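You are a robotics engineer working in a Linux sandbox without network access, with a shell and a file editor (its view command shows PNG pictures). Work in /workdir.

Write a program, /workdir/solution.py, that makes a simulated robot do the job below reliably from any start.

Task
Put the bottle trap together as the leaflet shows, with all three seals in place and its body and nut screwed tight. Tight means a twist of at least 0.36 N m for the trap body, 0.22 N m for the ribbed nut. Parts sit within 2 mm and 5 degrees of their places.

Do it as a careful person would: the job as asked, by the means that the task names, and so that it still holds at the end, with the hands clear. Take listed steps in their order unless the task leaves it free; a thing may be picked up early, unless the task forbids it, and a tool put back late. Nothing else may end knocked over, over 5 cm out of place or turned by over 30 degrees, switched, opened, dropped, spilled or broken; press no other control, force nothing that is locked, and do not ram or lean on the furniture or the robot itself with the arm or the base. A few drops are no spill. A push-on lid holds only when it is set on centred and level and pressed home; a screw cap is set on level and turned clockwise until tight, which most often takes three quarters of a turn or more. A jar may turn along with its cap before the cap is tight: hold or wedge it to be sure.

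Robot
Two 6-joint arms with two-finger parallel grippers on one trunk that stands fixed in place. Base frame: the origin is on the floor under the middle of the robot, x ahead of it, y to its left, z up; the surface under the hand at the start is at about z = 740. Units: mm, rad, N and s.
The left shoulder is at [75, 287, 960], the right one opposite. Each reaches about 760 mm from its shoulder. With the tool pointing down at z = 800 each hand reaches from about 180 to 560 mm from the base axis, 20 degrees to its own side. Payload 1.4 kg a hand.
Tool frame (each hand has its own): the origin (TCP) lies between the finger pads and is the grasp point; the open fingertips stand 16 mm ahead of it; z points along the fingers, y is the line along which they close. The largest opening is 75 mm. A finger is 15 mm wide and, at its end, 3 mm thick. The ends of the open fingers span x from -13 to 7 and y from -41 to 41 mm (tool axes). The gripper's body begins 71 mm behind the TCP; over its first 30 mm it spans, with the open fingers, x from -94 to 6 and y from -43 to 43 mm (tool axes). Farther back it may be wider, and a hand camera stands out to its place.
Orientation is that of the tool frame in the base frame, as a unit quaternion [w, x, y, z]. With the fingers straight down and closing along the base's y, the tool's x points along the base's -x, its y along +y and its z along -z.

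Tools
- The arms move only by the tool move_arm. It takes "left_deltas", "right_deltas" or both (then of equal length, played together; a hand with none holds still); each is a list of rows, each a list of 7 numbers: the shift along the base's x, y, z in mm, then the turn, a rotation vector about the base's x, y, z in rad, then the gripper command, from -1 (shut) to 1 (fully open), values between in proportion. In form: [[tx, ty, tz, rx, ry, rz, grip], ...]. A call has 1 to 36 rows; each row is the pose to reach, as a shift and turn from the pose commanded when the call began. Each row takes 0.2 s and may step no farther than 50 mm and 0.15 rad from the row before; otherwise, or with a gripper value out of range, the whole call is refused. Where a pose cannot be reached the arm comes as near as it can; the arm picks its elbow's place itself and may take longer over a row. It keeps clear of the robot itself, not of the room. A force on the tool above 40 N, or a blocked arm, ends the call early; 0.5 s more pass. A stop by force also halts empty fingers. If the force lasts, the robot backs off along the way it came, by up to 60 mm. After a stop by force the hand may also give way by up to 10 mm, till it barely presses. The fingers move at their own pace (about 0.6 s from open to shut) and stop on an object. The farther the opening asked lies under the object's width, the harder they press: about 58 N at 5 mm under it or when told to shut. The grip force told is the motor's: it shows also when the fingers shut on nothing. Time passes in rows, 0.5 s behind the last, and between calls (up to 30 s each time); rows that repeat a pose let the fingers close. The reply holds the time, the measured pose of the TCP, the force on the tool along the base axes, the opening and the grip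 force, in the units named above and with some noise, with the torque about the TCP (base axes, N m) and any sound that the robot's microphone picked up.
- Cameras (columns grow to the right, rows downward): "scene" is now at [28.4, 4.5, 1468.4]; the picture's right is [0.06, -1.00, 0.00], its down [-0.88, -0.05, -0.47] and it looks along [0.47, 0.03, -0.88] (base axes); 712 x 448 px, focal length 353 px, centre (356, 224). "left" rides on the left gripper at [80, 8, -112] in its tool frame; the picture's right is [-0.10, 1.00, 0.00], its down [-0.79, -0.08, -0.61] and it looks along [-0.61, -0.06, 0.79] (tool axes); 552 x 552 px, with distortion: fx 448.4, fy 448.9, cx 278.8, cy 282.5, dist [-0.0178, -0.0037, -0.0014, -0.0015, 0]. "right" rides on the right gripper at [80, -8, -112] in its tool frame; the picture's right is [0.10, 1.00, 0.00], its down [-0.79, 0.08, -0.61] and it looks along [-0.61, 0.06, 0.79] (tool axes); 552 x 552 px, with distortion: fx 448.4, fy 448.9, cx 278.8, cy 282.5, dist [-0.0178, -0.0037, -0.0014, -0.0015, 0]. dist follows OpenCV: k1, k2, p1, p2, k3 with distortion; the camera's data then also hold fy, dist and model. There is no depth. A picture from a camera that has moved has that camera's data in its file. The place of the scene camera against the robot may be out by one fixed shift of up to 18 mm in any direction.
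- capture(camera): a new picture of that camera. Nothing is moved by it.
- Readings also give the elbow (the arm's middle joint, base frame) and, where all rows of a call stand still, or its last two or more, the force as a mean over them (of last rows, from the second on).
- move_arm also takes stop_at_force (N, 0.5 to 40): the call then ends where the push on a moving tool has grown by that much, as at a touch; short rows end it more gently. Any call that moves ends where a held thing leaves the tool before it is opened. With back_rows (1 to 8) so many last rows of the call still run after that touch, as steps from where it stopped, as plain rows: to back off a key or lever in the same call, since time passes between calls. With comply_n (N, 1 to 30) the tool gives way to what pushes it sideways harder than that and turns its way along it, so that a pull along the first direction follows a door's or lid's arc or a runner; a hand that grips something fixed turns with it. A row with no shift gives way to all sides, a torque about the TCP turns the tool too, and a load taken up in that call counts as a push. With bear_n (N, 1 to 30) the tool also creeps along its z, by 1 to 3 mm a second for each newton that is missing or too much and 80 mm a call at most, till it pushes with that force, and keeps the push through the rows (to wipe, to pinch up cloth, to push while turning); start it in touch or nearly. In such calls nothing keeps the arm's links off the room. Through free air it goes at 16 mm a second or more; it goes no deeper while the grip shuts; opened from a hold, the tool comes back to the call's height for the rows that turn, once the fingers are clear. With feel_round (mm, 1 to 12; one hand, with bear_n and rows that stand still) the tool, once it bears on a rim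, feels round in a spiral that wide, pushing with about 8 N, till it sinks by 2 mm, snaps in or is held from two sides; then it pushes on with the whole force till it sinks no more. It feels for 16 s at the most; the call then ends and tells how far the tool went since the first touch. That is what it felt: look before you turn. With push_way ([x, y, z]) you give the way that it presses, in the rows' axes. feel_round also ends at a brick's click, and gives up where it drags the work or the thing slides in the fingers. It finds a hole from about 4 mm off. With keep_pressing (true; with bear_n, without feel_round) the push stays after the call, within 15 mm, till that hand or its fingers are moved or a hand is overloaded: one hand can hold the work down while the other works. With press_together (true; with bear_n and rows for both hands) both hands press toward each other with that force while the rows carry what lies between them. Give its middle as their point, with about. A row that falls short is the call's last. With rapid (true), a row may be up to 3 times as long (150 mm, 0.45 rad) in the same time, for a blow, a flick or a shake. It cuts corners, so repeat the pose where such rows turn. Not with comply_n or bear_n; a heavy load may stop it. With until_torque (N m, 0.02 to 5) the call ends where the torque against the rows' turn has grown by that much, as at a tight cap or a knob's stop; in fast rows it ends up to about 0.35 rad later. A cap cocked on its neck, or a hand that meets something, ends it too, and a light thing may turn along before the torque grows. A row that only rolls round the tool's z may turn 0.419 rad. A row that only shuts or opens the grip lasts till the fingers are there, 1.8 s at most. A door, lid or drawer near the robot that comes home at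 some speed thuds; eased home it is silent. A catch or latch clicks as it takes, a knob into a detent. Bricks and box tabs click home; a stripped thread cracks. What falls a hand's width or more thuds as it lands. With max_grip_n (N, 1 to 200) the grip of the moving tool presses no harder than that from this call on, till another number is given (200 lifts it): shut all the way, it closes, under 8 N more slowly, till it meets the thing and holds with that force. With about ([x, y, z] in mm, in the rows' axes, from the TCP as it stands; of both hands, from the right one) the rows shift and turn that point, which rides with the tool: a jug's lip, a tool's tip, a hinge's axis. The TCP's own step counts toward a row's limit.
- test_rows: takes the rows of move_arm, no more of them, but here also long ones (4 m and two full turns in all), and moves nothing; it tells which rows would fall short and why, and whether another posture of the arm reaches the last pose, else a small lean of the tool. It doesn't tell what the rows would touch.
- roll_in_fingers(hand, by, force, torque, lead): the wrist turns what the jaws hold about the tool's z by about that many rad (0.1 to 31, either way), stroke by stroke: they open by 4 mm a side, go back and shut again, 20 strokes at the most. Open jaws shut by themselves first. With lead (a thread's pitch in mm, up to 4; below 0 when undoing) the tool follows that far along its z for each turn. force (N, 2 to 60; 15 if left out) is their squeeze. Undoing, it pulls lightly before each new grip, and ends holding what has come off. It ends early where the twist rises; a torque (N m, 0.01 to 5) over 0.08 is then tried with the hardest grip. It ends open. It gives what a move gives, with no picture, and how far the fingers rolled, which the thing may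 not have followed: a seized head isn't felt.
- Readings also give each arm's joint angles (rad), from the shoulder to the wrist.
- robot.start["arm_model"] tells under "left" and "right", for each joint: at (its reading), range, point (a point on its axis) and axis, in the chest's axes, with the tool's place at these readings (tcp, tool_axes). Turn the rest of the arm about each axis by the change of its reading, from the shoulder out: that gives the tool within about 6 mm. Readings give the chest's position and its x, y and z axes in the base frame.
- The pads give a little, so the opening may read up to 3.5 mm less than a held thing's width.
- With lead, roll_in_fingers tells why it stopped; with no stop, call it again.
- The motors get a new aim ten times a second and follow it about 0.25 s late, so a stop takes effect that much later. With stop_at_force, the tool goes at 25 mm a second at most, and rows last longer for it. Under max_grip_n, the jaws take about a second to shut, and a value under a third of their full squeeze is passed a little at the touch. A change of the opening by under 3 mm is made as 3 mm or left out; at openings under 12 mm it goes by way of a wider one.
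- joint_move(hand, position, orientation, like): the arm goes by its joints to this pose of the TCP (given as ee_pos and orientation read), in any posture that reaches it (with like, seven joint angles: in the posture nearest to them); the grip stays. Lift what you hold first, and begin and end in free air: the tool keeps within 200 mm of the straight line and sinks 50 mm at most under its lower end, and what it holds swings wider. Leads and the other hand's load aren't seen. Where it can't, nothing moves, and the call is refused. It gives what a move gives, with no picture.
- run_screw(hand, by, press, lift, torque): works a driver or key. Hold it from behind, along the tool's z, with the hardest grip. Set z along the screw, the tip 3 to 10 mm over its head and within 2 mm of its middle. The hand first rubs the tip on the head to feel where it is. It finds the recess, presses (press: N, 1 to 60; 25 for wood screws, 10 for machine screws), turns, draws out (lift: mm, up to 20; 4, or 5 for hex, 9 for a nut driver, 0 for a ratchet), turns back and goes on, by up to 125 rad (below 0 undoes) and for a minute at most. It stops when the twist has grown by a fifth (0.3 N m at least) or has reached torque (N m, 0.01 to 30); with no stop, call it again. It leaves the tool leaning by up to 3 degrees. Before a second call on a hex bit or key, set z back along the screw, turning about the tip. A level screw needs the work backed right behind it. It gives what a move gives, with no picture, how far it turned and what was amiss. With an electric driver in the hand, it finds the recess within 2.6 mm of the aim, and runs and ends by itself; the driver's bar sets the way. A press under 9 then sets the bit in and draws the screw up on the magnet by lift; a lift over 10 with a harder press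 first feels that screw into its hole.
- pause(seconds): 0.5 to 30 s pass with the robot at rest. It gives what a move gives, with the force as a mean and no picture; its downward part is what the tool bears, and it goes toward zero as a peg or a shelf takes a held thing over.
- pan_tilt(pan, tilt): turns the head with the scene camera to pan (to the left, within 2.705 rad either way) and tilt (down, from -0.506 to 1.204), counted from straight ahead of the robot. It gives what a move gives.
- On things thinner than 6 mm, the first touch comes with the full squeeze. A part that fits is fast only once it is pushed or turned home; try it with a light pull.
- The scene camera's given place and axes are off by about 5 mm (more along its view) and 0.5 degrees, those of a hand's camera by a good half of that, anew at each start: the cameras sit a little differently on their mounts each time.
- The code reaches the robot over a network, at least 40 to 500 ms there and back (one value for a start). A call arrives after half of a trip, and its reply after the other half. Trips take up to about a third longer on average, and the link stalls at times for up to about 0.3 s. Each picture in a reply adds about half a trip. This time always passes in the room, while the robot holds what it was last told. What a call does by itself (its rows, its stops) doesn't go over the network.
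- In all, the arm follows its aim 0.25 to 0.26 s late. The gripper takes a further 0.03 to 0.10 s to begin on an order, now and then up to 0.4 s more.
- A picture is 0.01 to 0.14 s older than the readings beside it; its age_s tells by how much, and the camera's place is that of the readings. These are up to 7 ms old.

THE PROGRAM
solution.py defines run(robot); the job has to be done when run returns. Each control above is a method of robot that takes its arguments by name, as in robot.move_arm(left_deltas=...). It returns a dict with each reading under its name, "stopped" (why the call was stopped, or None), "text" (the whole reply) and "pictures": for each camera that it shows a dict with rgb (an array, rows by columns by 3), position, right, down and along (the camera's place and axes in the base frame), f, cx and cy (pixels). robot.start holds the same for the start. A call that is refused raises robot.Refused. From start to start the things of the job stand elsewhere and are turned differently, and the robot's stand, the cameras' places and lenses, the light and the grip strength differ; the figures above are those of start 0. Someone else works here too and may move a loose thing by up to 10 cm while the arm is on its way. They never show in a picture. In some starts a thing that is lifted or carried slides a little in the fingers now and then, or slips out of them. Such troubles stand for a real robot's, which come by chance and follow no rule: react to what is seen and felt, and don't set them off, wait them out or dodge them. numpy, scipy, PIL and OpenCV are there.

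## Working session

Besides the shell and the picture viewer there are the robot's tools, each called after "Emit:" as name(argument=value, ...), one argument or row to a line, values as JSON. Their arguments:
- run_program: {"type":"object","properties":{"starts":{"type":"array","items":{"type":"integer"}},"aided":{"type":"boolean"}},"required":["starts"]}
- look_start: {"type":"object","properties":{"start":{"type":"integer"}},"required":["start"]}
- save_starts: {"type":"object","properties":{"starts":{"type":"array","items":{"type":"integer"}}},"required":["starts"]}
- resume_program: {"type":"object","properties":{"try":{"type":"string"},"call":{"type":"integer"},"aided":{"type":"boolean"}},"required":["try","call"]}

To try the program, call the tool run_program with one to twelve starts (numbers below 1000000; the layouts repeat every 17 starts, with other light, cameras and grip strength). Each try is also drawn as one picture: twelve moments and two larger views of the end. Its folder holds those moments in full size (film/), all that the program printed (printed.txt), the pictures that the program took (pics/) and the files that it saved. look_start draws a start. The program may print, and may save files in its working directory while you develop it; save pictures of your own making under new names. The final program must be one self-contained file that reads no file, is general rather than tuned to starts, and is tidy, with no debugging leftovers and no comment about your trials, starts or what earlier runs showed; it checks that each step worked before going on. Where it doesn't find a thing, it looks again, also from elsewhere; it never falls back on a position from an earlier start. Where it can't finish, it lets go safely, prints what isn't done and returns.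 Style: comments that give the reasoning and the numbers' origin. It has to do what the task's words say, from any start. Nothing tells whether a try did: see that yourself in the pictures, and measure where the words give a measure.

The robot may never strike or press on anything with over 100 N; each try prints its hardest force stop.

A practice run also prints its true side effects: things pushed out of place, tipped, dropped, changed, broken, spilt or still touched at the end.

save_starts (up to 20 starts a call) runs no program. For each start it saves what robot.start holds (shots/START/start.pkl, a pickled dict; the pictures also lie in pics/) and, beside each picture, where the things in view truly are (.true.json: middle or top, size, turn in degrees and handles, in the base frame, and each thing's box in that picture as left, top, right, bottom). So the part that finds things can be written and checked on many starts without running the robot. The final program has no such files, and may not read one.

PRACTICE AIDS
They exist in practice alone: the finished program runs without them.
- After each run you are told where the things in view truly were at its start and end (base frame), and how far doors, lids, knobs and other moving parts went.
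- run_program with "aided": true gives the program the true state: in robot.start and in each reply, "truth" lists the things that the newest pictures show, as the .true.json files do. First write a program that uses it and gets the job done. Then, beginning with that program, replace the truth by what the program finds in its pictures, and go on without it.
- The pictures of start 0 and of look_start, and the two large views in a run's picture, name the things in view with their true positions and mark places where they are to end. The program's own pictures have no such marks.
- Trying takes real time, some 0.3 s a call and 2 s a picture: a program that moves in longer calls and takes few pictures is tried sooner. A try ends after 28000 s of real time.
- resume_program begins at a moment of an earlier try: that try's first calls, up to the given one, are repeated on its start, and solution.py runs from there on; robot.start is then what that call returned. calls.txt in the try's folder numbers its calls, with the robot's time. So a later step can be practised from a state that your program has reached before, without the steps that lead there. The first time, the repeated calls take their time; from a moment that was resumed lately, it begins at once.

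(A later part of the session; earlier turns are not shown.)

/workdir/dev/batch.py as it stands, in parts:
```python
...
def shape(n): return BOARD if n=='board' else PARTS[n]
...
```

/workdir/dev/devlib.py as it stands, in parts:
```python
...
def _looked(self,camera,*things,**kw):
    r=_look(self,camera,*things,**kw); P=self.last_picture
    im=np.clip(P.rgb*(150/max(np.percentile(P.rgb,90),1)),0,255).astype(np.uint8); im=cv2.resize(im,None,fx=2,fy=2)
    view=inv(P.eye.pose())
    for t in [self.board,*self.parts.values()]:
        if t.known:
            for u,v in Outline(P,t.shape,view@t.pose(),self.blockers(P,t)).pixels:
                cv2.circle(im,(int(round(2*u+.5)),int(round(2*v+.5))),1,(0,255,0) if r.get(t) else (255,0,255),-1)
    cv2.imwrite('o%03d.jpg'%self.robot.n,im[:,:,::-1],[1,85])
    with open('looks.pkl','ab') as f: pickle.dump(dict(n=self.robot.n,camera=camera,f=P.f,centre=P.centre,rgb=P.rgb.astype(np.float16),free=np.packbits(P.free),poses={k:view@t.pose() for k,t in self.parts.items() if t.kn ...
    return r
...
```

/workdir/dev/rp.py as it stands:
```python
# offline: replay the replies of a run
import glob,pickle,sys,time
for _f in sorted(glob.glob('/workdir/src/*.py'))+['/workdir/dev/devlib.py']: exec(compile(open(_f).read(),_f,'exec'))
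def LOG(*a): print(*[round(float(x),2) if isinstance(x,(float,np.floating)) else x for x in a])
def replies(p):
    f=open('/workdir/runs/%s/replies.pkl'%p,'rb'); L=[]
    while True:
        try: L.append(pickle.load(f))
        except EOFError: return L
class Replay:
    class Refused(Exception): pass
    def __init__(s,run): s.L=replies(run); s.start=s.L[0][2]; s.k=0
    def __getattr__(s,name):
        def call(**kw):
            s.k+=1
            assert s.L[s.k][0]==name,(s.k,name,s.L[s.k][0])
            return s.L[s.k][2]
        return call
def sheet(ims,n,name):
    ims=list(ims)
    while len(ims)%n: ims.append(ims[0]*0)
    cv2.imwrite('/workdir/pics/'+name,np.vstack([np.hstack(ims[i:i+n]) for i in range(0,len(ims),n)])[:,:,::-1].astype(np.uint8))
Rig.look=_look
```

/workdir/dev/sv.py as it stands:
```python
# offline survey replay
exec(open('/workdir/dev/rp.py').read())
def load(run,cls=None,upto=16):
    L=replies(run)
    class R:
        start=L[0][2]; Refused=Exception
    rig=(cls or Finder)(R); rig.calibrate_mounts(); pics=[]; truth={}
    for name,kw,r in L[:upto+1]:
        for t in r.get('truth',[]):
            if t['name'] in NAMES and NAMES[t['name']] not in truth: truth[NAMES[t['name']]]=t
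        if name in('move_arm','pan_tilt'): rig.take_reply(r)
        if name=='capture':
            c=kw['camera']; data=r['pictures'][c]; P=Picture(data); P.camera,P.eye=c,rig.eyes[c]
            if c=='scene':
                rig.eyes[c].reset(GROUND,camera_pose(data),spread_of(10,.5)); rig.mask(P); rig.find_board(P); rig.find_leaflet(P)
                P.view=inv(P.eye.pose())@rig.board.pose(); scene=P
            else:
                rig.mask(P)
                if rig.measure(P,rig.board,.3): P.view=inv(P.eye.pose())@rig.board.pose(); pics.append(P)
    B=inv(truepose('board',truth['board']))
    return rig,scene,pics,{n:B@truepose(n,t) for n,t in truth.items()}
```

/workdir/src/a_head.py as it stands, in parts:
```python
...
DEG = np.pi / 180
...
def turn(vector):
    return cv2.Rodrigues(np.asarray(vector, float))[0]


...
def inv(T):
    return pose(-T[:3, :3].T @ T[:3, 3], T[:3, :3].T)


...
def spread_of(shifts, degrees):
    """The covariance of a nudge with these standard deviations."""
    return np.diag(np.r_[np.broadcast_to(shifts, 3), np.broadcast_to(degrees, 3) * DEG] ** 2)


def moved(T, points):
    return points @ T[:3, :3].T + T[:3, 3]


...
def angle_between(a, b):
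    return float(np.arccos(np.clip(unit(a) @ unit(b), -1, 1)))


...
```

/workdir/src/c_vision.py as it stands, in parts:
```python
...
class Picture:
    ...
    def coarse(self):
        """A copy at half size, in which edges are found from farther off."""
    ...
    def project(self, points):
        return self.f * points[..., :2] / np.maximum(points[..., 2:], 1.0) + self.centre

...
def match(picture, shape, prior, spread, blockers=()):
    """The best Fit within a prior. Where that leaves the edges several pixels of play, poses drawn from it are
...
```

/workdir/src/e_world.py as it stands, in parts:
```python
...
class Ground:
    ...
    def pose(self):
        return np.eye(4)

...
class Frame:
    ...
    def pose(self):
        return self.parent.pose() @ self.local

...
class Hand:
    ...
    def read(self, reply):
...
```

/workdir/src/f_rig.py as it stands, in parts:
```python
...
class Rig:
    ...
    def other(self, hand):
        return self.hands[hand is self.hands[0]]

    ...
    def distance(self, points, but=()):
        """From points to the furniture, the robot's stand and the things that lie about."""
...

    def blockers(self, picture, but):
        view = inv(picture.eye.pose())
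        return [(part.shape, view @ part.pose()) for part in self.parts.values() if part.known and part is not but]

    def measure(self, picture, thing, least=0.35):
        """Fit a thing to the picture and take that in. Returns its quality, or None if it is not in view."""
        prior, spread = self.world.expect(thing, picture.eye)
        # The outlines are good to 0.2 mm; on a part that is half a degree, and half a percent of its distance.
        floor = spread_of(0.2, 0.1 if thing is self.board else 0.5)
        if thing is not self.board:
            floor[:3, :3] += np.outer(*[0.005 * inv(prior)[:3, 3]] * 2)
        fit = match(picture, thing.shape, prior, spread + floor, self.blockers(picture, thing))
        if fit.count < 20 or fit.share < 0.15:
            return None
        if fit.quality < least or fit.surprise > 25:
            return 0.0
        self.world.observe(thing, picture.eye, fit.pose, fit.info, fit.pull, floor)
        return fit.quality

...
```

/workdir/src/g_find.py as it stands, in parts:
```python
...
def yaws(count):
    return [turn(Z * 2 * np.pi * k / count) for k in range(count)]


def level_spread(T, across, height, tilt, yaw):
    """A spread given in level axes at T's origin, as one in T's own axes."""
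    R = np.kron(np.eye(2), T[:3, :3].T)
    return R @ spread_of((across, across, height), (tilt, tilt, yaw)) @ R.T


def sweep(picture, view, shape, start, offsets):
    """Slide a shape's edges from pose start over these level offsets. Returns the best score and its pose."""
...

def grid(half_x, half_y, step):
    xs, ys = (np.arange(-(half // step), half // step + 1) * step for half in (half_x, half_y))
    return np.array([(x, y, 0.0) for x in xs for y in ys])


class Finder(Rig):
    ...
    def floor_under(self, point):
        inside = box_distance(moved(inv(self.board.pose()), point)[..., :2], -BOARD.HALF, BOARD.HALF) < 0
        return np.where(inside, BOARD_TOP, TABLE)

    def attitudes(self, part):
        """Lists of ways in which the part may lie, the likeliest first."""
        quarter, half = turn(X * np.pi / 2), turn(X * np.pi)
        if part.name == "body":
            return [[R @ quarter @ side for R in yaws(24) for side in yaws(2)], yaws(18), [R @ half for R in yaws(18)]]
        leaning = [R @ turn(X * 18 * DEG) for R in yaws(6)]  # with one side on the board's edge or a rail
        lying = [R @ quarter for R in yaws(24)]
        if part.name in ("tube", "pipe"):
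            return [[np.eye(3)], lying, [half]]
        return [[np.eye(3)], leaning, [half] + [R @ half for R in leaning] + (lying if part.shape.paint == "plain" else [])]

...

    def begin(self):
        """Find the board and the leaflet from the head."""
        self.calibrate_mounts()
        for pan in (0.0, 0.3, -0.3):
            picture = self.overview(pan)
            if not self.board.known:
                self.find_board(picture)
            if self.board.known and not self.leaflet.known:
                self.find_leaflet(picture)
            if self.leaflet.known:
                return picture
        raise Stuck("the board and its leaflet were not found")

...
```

View /workdir/pics/a.png

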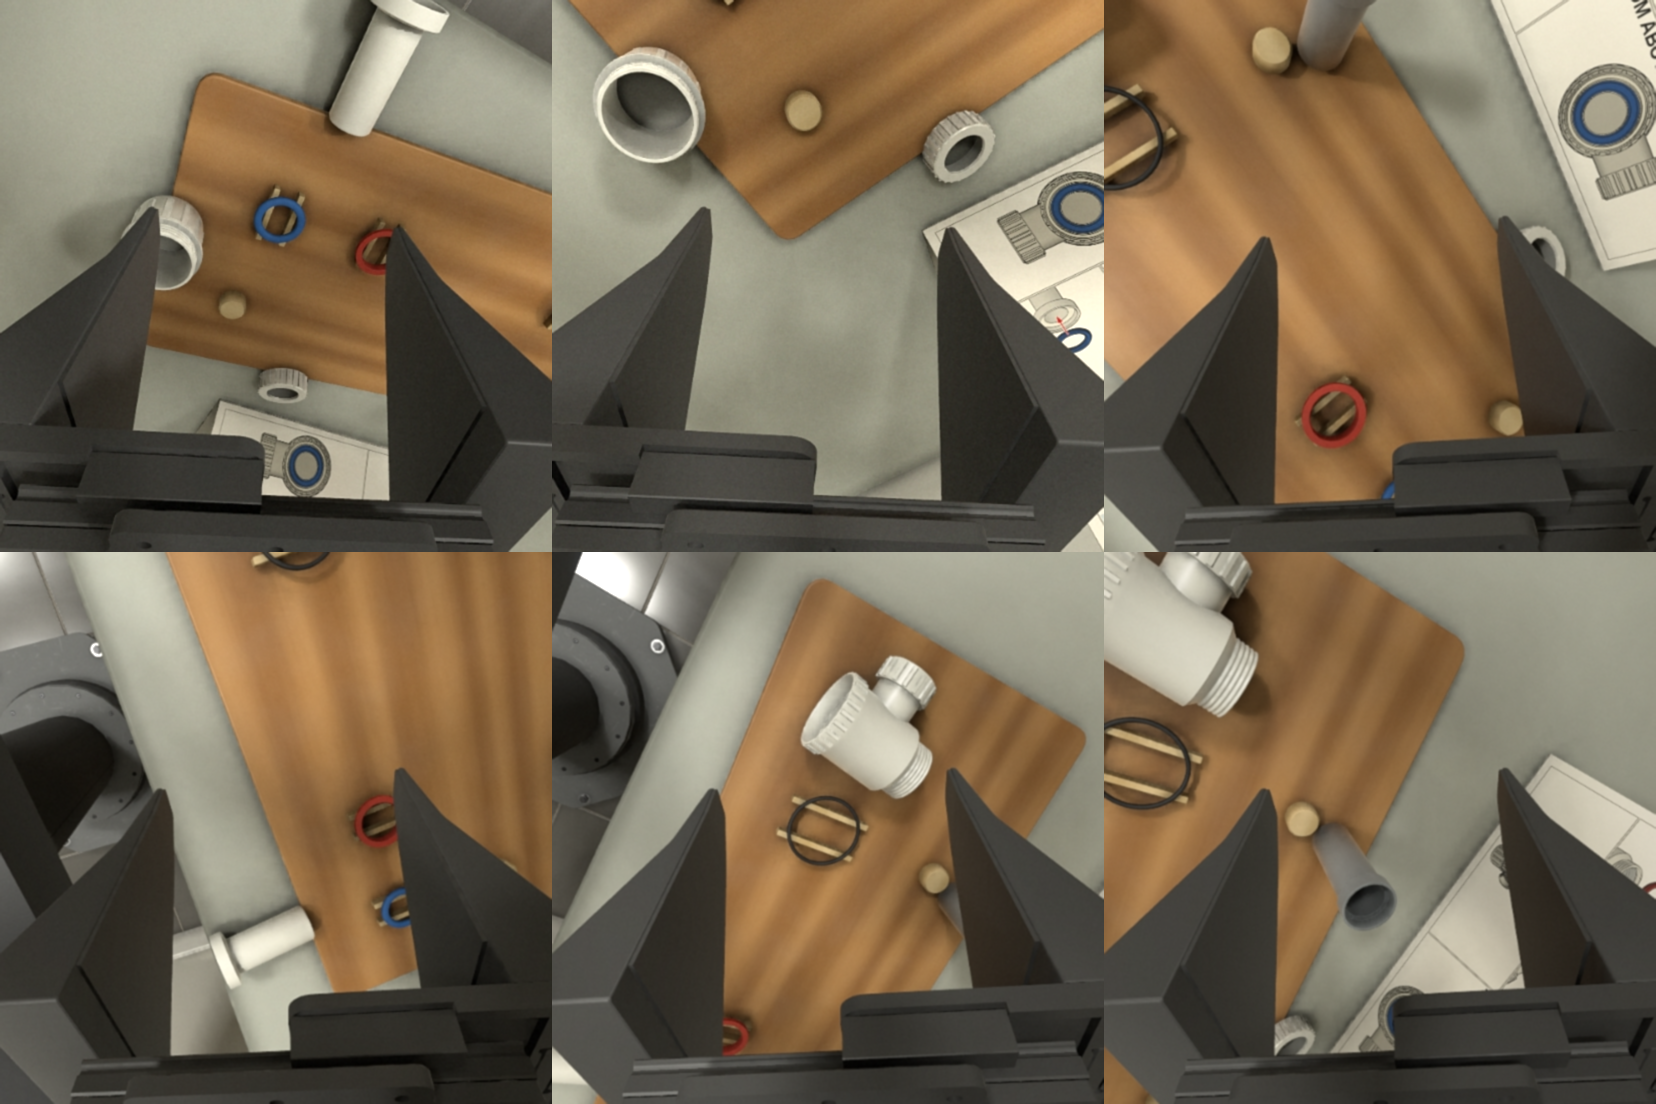

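```bash
cd /workdir; python - <<'E'
s=open('src/g_find.py').read()
i=s.index('    def attitudes'); j=s.index('    def begin')
new='''    def attitudes(self, part, fallen):
        """The ways in which a part may lie on the table, and with fallen those that only a fall leaves it in."""
        quarter, half = turn(X * np.pi / 2), turn(X * np.pi)
        if part.name == "body":
            return [R @ quarter @ side for R in yaws(24) for side in yaws(2)] + (
                yaws(18) + [R @ half for R in yaws(18)] if fallen else [])
        standing = [np.eye(3)] + [R @ turn(X * 18 * DEG) for R in yaws(6)]  # also with one side on the board's edge
        lying = [R @ quarter for R in yaws(24)]
        if part.name in ("tube", "pipe"):
            return [np.eye(3)] + lying + [half] * fallen
        return standing + ([R @ half for R in standing] + lying * (part.name == "cup") if fallen else [])

    def sightings(self, picture, part, turns, tiles):
        """The few poses at which the part's edges best fit a picture, sought tile by tile."""
        view = picture.view @ inv(self.board.pose())
        pixels = picture.project(moved(view, tiles))
        tiles = tiles[np.all((pixels > -30) & (pixels < picture.size + 30), axis=1)]
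        found = [sweep(picture.coarse(), view, part.shape,
                       pose((*tile[:2], self.floor_under(tile) - (part.shape.skin @ R[2]).min()), R), grid(45, 45, 5))
                 for tile in tiles for R in turns]
        chosen = []
        for score, T in sorted(found, key=lambda hit: -hit[0]):
            if len(chosen) < 3 and score > 0.1 and self.vacant(part, T) and not any(alike(T, other) for other in chosen):
                chosen.append(T)
        return chosen

    def vacant(self, part, T):
        """Whether the part could be at this pose, for all that is known to be there already."""
        others = [other for other in self.parts.values() if other.known and other is not part]
        return self.distance(T[None, :3, 3], self.parts.values())[0] > 0 and not any(
            np.linalg.norm((other.pose() - T)[:3, 3]) < 0.8 * (min(other.shape.radius, 25) + 16) for other in others)

    def confirm(self, pictures, part, T):
        """Fit a part to all pictures in turn. Returns how well it fits them, and its pose."""
        spread, good, seen = level_spread(T, 4, 5, 5, 5), 0.0, 0.2
        for picture in pictures:
            view = picture.view @ inv(self.board.pose())
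            fit = match(picture, part.shape, view @ T, spread + spread_of(1.0, 1.0), self.blockers(view, part))
            if fit.share > 0.3:
                good, seen = good + fit.share * fit.quality, seen + fit.share
                if fit.quality > 0.35:
                    T, spread = inv(view) @ fit.pose, np.linalg.inv(np.linalg.inv(spread) + fit.info)
        return good / seen, T

'''
s=s[:i]+new+s[j:]
s=s.replace('''def grid(half_x''','''def alike(A, B):
    return np.linalg.norm((A - B)[:3, 3]) < 15 and A[:3, 2] @ B[:3, 2] > 0.9


def grid(half_x''')
open('src/g_find.py','w').write(s)
s=open('src/f_rig.py').read()
s=s.replace('''    def blockers(self, picture, but):
        view = inv(picture.eye.pose())
''','''    def blockers(self, view, but):
''').replace("self.blockers(picture, thing))","self.blockers(inv(picture.eye.pose()), thing))")
open('src/f_rig.py','w').write(s)
s=open('dev/devlib.py').read()
s=s.replace("self.blockers(P,t)","self.blockers(view,t)")
open('dev/devlib.py','w').write(s)
E
cat > dev/t31.py <<'E'
exec(open('/workdir/dev/sv.py').read())
for k in map(int,sys.argv[1:]):
    rig,scene,pics,TT=load('008_start%d'%k); B=rig.board.pose()
    tiles=moved(B,grid(360,200,90)+10*Y)
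    for n in 'body cup tube pipe nut'.split():
        part=rig.parts[n]; t0=time.time(); hits=[]
        S=[(P,T) for P in pics for T in rig.sightings(P,part,rig.attitudes(part,False),tiles)]; t1=time.time()
        for P,T in S:
            hits.append(rig.confirm([P]+[p for p in pics if p is not P],part,T))
        hits.sort(key=lambda h:-h[0]); out=[]; last=[]
        for s,T in hits:
            if any(alike(T,o) for o in last): continue
            last.append(T); L=inv(B)@T; w=min(TT,key=lambda m:np.linalg.norm((TT[m]-L)[:3,3])); d=np.linalg.norm((TT[w]-L)[:3,3])
            out.append('%.2f %s %.0fmm %.0fdeg'%(s,w if d<60 else '-',d,angle_between(TT[w][:3,2],L[:3,2])/DEG))
        print(k,n,'%.1f+%.1fs'%(t1-t0,time.time()-t1),len(S),' | '.join(out[:4]))
E
(python dev/t31.py 0 1 2 > /tmp/a.txt &  python dev/t31.py 3 5 7 > /tmp/b.txt; wait); cat /tmp/a.txt /tmp/b.txt
```

```text
0 body 21.2+3.1s 18 0.60 body 4mm 1deg | 0.42 body 6mm 169deg | 0.31 - 104mm 61deg | 0.30 - 110mm 104deg
0 cup 1.8+1.6s 18 0.64 cup 3mm 0deg | 0.41 seal 7mm 20deg | 0.38 - 111mm 7deg | 0.38 seal 5mm 14deg
0 tube 5.7+1.3s 18 0.61 pipe 9mm 6deg | 0.53 pipe 3mm 174deg | 0.50 tube 2mm 1deg | 0.38 - 72mm 17deg
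0 pipe 5.7+1.3s 18 0.74 pipe 3mm 8deg | 0.51 pipe 12mm 169deg | 0.44 seal 13mm 100deg | 0.41 cup 11mm 2deg
0 nut 1.4+1.0s 18 0.71 nut 3mm 25deg | 0.46 cone 9mm 6deg | 0.43 seal 12mm 19deg | 0.40 nut 7mm 40deg
1 body 18.3+2.5s 18 0.59 body 2mm 0deg | 0.40 body 5mm 174deg | 0.34 - 226mm 91deg | 0.30 tube 45mm 86deg
1 cup 1.6+1.7s 18 0.65 cup 3mm 0deg | 0.39 - 152mm 15deg | 0.33 nut 6mm 39deg | 0.32 nut 7mm 9deg
1 tube 4.9+1.3s 18 0.65 tube 3mm 0deg | 0.49 pipe 11mm 10deg | 0.42 seal 43mm 94deg | 0.36 - 161mm 65deg
1 pipe 5.2+1.2s 18 0.67 pipe 1mm 0deg | 0.38 nut 38mm 3deg | 0.36 - 197mm 88deg | 0.35 cup 19mm 4deg
1 nut 1.2+1.1s 18 0.68 nut 1mm 1deg | 0.43 cone 6mm 5deg | 0.42 tube 47mm 19deg | 0.40 seal 7mm 22deg
2 body 20.8+3.6s 18 0.53 body 4mm 1deg | 0.37 washer 55mm 93deg | 0.36 body 11mm 177deg | 0.35 - 209mm 95deg
2 cup 1.9+2.0s 18 0.59 cup 4mm 1deg | 0.40 nut 2mm 15deg | 0.39 seal 15mm 20deg | 0.33 nut 8mm 17deg
2 tube 6.4+1.7s 18 0.71 tube 1mm 1deg | 0.39 pipe 10mm 4deg | 0.37 - 140mm 120deg | 0.34 body 11mm 7deg
2 pipe 5.9+1.6s 18 0.61 pipe 2mm 1deg | 0.49 - 213mm 65deg | 0.41 cup 13mm 2deg | 0.40 seal 35mm 15deg
2 nut 1.5+1.0s 18 0.71 nut 1mm 1deg | 0.39 cone 16mm 10deg | 0.33 washer 5mm 29deg | 0.31 pipe 31mm 24deg
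3 body 16.3+2.6s 18 0.52 body 3mm 0deg | 0.36 - 74mm 84deg | 0.31 - 64mm 86deg | 0.30 - 126mm 87deg
3 cup 1.5+1.6s 18 0.57 cup 6mm 1deg | 0.35 - 100mm 17deg | 0.33 seal 7mm 21deg | 0.29 seal 11mm 23deg
3 tube 4.4+1.4s 18 0.46 tube 7mm 175deg | 0.42 cone 38mm 96deg | 0.35 body 9mm 8deg | 0.31 tube 7mm 7deg
3 pipe 4.5+1.2s 18 0.40 cup 9mm 2deg | 0.35 seal 27mm 11deg | 0.35 tube 2mm 169deg | 0.31 - 114mm 96deg
3 nut 1.1+0.9s 18 0.65 nut 3mm 0deg | 0.43 cone 12mm 4deg | 0.41 seal 5mm 20deg | 0.37 seal 5mm 16deg
5 body 16.8+3.1s 18 0.58 body 3mm 1deg | 0.32 - 71mm 166deg | 0.29 - 101mm 90deg | 0.28 body 21mm 89deg
5 cup 1.7+1.9s 18 0.65 cup 5mm 0deg | 0.39 - 118mm 32deg | 0.36 - 118mm 13deg | 0.34 pipe 43mm 6deg
5 tube 5.2+1.4s 18 0.62 tube 3mm 175deg | 0.53 tube 16mm 13deg | 0.40 body 9mm 91deg | 0.39 - 122mm 96deg
5 pipe 5.0+1.3s 18 0.57 pipe 1mm 0deg | 0.54 tube 22mm 13deg | 0.44 - 75mm 89deg | 0.41 - 148mm 85deg
5 nut 1.2+1.0s 18 0.65 nut 2mm 0deg | 0.42 cone 11mm 9deg | 0.40 cone 17mm 19deg | 0.37 seal 4mm 21deg
7 body 17.1+2.7s 18 0.64 body 2mm 1deg | 0.45 body 4mm 173deg | 0.29 - 214mm 78deg | 0.27 - 150mm 97deg
7 cup 1.6+1.6s 18 0.61 cup 3mm 32deg | 0.38 - 102mm 25deg | 0.36 seal 14mm 16deg | 0.33 seal 12mm 25deg
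7 tube 4.7+1.2s 18 0.48 tube 1mm 2deg | 0.40 - 128mm 78deg | 0.38 pipe 5mm 3deg | 0.35 seal 39mm 93deg
7 pipe 4.8+1.3s 18 0.50 pipe 2mm 0deg | 0.49 - 144mm 78deg | 0.39 body 2mm 2deg | 0.35 tube 15mm 177deg
7 nut 1.2+1.0s 18 0.62 nut 2mm 34deg | 0.43 cone 6mm 2deg | 0.41 seal 3mm 20deg | 0.38 seal 6mm 15deg
```

```bash
cd /workdir; cat > dev/t30.py <<'E'
exec(open('/workdir/dev/sv.py').read())
ims=[]
for k in map(int,sys.argv[1:]):
    rig,scene,pics,T=load('008_start%d'%k)
    for P in pics:
        im=np.clip(P.rgb*(170/np.percentile(P.rgb,90)),0,255).astype(np.uint8).copy()
        ims.append(cv2.resize(im,(400,400),interpolation=cv2.INTER_AREA))
    im=np.clip(scene.rgb*(170/np.percentile(scene.rgb,90)),0,255).astype(np.uint8)[80:380,156:556]
    im=cv2.resize(im,(800,400)); ims+=[im[:,:400],im[:,400:]]
    print(k,len(pics),{n:(t[:3,3],t[:3,2]) for n,t in T.items()})
sheet(ims,4,'a.png')
E
python dev/t30.py 3
```

```text
3 6 {'cup': (array([45., 45., 27.]), array([0., 0., 1.])), 'seal': (array([-115.,  -50.,   11.]), array([0., 0., 1.])), 'tube': (array([-206.,  184.,    7.]), array([ 0., -1.,  0.])), 'cone': (array([105., -50.,  13.]), array([0., 0., 1.])), 'pipe': (array([  95., -192.,    5.]), array([0., 1., 0.])), 'washer': (array([195., -50.,  11.]), array([0., 0., 1.])), 'body': (array([-52.2, 135.2,  23. ]), array([ 1. , -0.3,  0. ])), 'nut': (array([ 45., 133.,   9.]), array([0., 0., 1.])), 'board': (array([0., 0., 0.]), array([0., 0., 1.]))}
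```

View /workdir/pics/a.png

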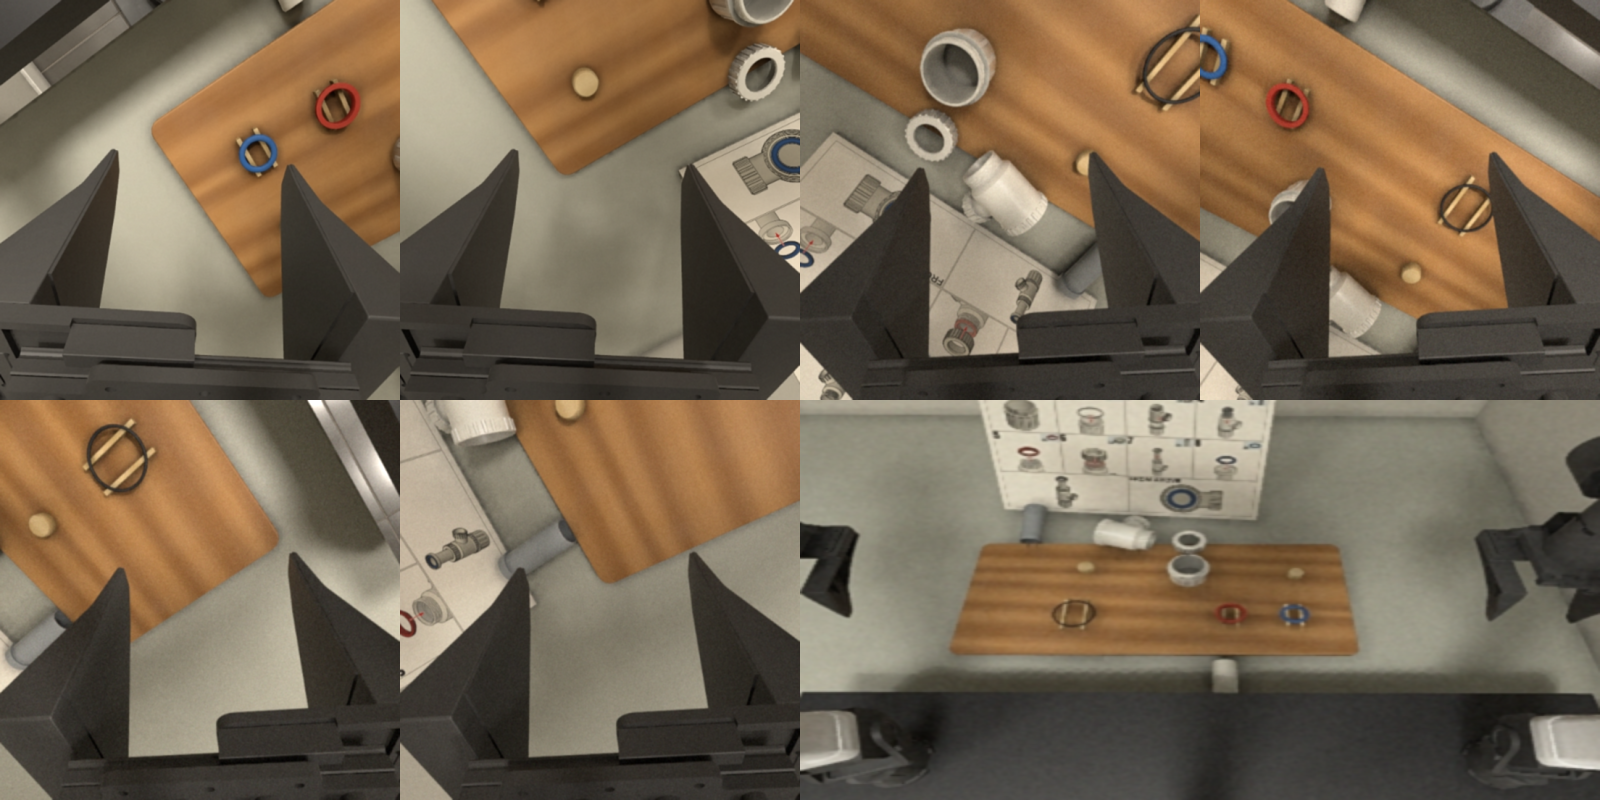

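```bash
cd /workdir; for r in 014_start13 016_start13 017_start13 020_start13 021_start13; do echo "## $r"; grep -v TRUTH runs/$r/log.txt | grep -v settle | cut -c1-150 | head -48; done
```

```text
## 014_start13
[16 28/43] site [366.  333.4 750. ] [-230.  -90.    0.]
[16 28/43] plan cup 1.0 left 0.0
[18 32/52] look 0.55
[20 35/56] look 0.53
[23 41/68] gripped 58.8 16.3
[25 43/75] held 0.48 [-0.   0.3  0.8  0.3  0.   0.2]
[25 43/75] place ease 1.0
[27 47/83] look 0.51
[32 54/99] look 0.55 [364.8 332.7 779.5] [-0.3 -0.5 57. ]
[32 54/99] CHECKPOINT
[32 54/99] plan seal 1.0 left 0.0
[34 60/108] look 0.89
[36 62/111] look 0.88
[42 73/126] gripped 3.1 22.4
[44 75/132] held 0.87 [ 0.4 -0.3  3.3  3.9 -1.6 -0.1]
[44 75/132] place ease 1.0
[47 86/157] look left 0.56 0.74 [-1.4 -0.6 51.6]
[48 86/160] look right 0.57 0.74 [-1.4 -0.6 51.6]
[50 89/166] look left 0.58 0.75 [-0.3  0.4 38.3]
[51 89/168] look right 0.56 0.88 [-0.3  0.4 38.5]
[58 101/197] CHECKPOINT
[59 101/199] look left 0.54 0.83 [-1.1 -2.  30.7]
[60 101/202] look right 0.55 0.84 [-1.  -1.9 30.9]
[63 106/214] look left 0.0 0.6 [-3.8 -2.  22.9]
[64 106/216] look right 0.0 0.0 [-3.8 -2.  22.9]
[64 106/216] CHECKPOINT
## 016_start13
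[65 107/2]  look left 0.61 0.8 [-0.2  0.  17.3] [ 0.2 -0.1]
[66 107/4]  look right 0.58 0.63 [-0.2  0.1 16.9] [ 0.8 -1.1]
[66 107/4] plan body 0.72 left 60.0
[69 116/16] look 0.43
[71 118/21] look 0.44
[73 122/29] gripped 43.8 53.8
[75 124/36] held 0.45 [-0.9 -0.6 -2.7  0.1  1.5 -1.2]
[75 124/36] place ease 0.99
[78 134/62]  look left 0.64 0.0 [-0.3  0.7 84.6] [ 0.9 -1. ]
[79 134/65]  look right 0.64 0.0 [-0.3  0.8 84.6] [ 1.  -0.9]
[81 137/71]  look left 0.56 0.0 [-0.3 -0.6 76.3] [ 0.3 -0.2]
[82 137/74]  look right 0.62 0.0 [-0.3 -0.5 76.3] [ 0.4 -0.1]
[87 144/90]  look left 0.6 0.0 [-0.5  0.3 72.1] [ 0.1 -0.4]
[88 144/92]  look right 0.64 0.0 [-0.5  0.4 72.1] [ 0.1 -0.3]
[88 144/92] CHECKPOINT
[89 147/95] -3 z 888.91 F [ 0.  -0.7  2.2] M [ 4.  1. -5.] J6 lag -0.0 open 43.8
[89 147/95] [ 0.9 -1.2 66.6]
[90 148/98] -9 z 886.12 F [-0.1  0.3  3. ] M [ 8.  2. -6.] J6 lag 0.4 open 43.8
[90 148/98] [ 0.7 -1.3 63.8]
[91 150/103] -15 z 885.71 F [-0.5 -0.6  3.7] M [19.  4. -8.] J6 lag -0.1 open 43.8
[91 150/103] [ 2.6 -1.9 63.5]
[92 151/106] -21 z 885.33 F [0.5 2.4 6.3] M [24.  8. -3.] J6 lag -0.1 open 43.8
[92 151/106] [ 4.5 -1.7 63.4]
[93 151/108]  look left 0.0 0.47 [ 2.8 -0.1 64.9] [1.4 0.4]
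[94 151/111]  look right 0.67 0.0 [-1.   1.  64.9] [1.4 0.4]
[98 157/119]  look left 0.68 0.45 [-1.9  1.2 65.3] [ 1.9 -0.8]
[99 157/120]  look right 0.69 0.0 [-2.   1.2 65.3] [ 1.9 -0.8]
[99 157/120] CHECKPOINT
## 017_start13
[100 158/2]  look left 0.88 0.64 [-1.   0.7 66. ] [-0.7  0.5]
[101 158/5]  look right 0.74 0.64 [-0.4  0.6 65.2] [-0.4  0.4]
[101 158/5] stroke (16, 8) [ 10.   10.   10.   10.   10.   10.   10.   10.   10.   -1.2 -12.8 -24.8 -37.  -37.3 -25.2 -13.3  -1.9   9.1  10.   10.   1
[106 172/27] gripped z 886.5 F [ 0.4 -0.1  1. ] M [-1.  7.  1.] J6 lag 0.0 open 43.4
[106 172/27] CHECKPOINT
[107 174/35] lean 8 z 885.51 F [-1.  -0.4  7.7] M [-4. 11. -2.] J6 lag -0.1 open 43.4
[109 177/48] a 29 None z 885.45 F [-2.2 -0.1  6. ] M [-8. -3.  5.] J6 lag -0.9 open 43.4
[110 177/51] off axis [-0.4 -0.6 64.1]
[111 180/61] a 57 None z 885.76 F [-2.9  0.5  6.7] M [-2. -8.  4.] J6 lag -0.6 open 43.4
[112 180/63] off axis [-0.8  0.9 63.9]
[113 183/76] a 86 None z 885.29 F [-0.9  0.1  6.6] M [0. 3. 4.] J6 lag -0.7 open 43.4
[114 183/78] off axis [-1.5 -0.1 64.9]
[115 186/89] a 115 None z 885.91 F [-0.3  0.2  6.5] M [-2.  1.  0.] J6 lag -0.6 open 43.4
[116 186/92] off axis [ 0.5 -1.  65.5]
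[117 189/103] a 143 None z 885.83 F [1.6 0.5 7.7] M [-7.  3.  4.] J6 lag -0.3 open 43.4
[118 189/105] off axis [ 0.5 -0.7 65.4]
[119 192/117] a 172 None z 885.75 F [1.3 0.6 8.1] M [-10.  -2.   6.] J6 lag -0.6 open 43.4
[120 192/119] off axis [ 0.  -0.1 64.9]
[121 195/130] a 201 None z 885.6 F [3.4 0.1 7.7] M [-3.  7.  5.] J6 lag -0.3 open 43.4
[122 195/133] off axis [ 1.7 -1.1 64.4]
[123 198/145] a 229 None z 885.28 F [ 1.5 -0.4  8.2] M [-7. -1.  8.] J6 lag -0.6 open 43.4
[124 198/147] off axis [ 2.1 -1.5 64.8]
[124 198/147] CHECKPOINT
## 020_start13
[217 343/8]  z 971.04 F [ 0.7  0.3 -0.6] M [-11.   4.  -4.] J6 lag -0.4 open 43.8
[217 343/8]  z 928.38 F [-2.2  0.1 -0.4] M [ 7. -8. -2.] J6 lag -0.1 open 54.6
[220 346/21]  look right 0.58 0.63 [ 0.2  0.2 59.4] [0.2 0.1]
[221 346/26]  look left None 0.49 [ 0.3  0.2 59.4] [0.2 0.1]
[222 351/37] place ease 1.0
[225 357/58]  z 883.02 F [ 0.  -0.9 -1.3] M [2. 1. 4.] J6 lag -0.1 open 43.8
[226 358/62]  z 880.4 F [ 1.1 -0.1  1.8] M [-1.  7.  1.] J6 lag -0.0 open 43.8
[230 363/73] [366.  314.3 837.6] [ 0.1 -0.5 57. ]
[230 363/73] CHECKPOINT
[230 363/73] plan tube 0.87 left -30.0
[232 367/80] look 0.47
[234 369/84] look 0.56
[236 373/91] gripped 36.8 26.7
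[238 375/97] held 0.5 [-0.6 -0.4 -0.1 -0.5  0.6  0.1]
[238 375/97] place ease 1.0
[241 383/118]  look left None 0.53 [ -0.3  -0.4 115.6] [-0.3  0.4]
[242 383/121]  look right 0.64 0.76 [  0.3  -0.6 116.7] [-0.3  0.2]
[244 386/127]  look left 0.64 0.55 [ 0.6  0.2 96.1] [-0.4 -0.2]
[245 386/130]  look right 0.68 0.71 [ 0.7  0.4 96.3] [-0.2 -0.3]
[247 389/137]  look left 0.62 0.51 [ 1.   0.8 84.6] [-0.1 -0.2]
[248 389/140]  look right 0.69 0.76 [ 1.1  0.9 84.9] [ 0.  -0.2]
[253 397/158]  look left 0.61 0.5 [ 0.4  0.6 76.4] [-0. -0.]
[254 397/161]  look right 0.67 0.77 [ 0.5  0.5 76.4] [ 0.1 -0.1]
[254 397/161] CHECKPOINT
[255 400/164] 70 z 964.74 F [0.5 1.6 0.3] M [-2.  0. -1.] J6 lag 0.2 open 36.8
[255 400/164] [ 0.2 -0.6 70.   0.1 -0. ]
[256 401/168] 62 z 956.53 F [ 0.8 -0.2 -0.1] M [0. 1. 3.] J6 lag 0.1 open 36.8
[256 401/168] [-0.3 -0.4 61.8  0.1 -0. ]
[257 403/172] 50 z 943.83 F [-0.6  0.5  1.6] M [0. 6. 0.] J6 lag -0.0 open 36.8
[257 403/172] [-0.9  0.2 49.1  0.1  0.1]
[258 405/179] 30 z 924.19 F [0.3 0.3 0.7] M [ 1. -1.  1.] J6 lag -0.1 open 36.8
[258 405/179] [-0.3  0.3 29.5  0.1  0. ]
[259 407/184] 10 z 903.44 F [-0.2 -0.3  1.2] M [1. 6. 0.] J6 lag -0.1 open 36.8
[259 407/184] [-0.7  0.3  8.8  0.1  0. ]
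[260 408/190] 0 z 894.71 F [-0.7  0.8  1. ] M [ 0.  5. -3.] J6 lag -0.2 open 36.8
[260 408/190] [-0.8 -0.5 -0.   0.2 -0.3]
[261 408/193]  look left 0.62 0.48 [-0.5 -0.1  1.3] [-0.3  1.9]
[262 408/197]  look right 0.61 0.59 [-0.5 -0.7  0.5] [-0.  1.]
[262 408/197] CHECKPOINT
## 021_start13
[266 414/10]  look left 0.69 0.43 [  0.6  -2.4 -11.2] [-0.7  3.2]
[267 414/12]  look right 0.64 0.0 [  0.6  -2.6 -11.2] [-0.7  3.2]
[267 414/12] CHECKPOINT
[267 414/13] plan cone 1.0 left 0.0
[270 423/24] look 0.91
[272 425/28] look 0.91
[274 430/34] gripped 5.9 22.3
[276 431/39] held 0.9 [-1.3  0.4  1.4  1.8  0.  -0.2]
[276 431/39] place ease 1.0
[279 441/59]  look left 0.56 0.85 [-2.3 -0.3 66.5] [0.5 0. ]
[280 441/62]  look right 0.6 0.85 [-1.6 -0.3 67.7] [-0.   0.3]
[282 444/69]  look left 0.49 0.84 [-0.1 -0.2 54.5] [0.  0.1]
[283 444/72]  look right 0.59 0.78 [ 0.  -0.3 54.8] [-0.3  0.4]
[289 454/90]  look left 0.48 0.88 [-0.   0.2 47. ] [-0.1 -0. ]
[290 454/93]  look right 0.56 0.75 [ 0.1  0.2 47.1] [-0.3  0.1]
[290 454/93] CHECKPOINT
[291 456/95] 44 z 895.05 F [-1.2  0.6  1.1] M [5. 2. 0.] J6 lag -0.2 open 5.9
[291 456/95] [-0.5  0.5 44.1  0.2 -0. ]
[292 457/98] 41 z 893.44 F [-0.9  0.   0.9] M [ 1. -4.  4.] J6 lag -0.1 open 5.9
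[292 457/98] [ 0.1  0.1 42.4  0.1  0.1]
[293 457/100]  look left 0.46 0.92 [-0.7  0.4 42.5] [0.1 0.2]
[294 457/103]  look right 0.58 0.83 [-0.7  0.3 42.5] [-0.   0.2]
[294 457/103] CHECKPOINT
[298 463/115]  look left 0.47 0.94 [-0.9  0.3 41.4] [ 0.6 -0.4]
[299 463/116]  look right 0.6 0.86 [-0.8  0.4 41.4] [ 0.5 -0.4]
[299 463/116] CHECKPOINT
```

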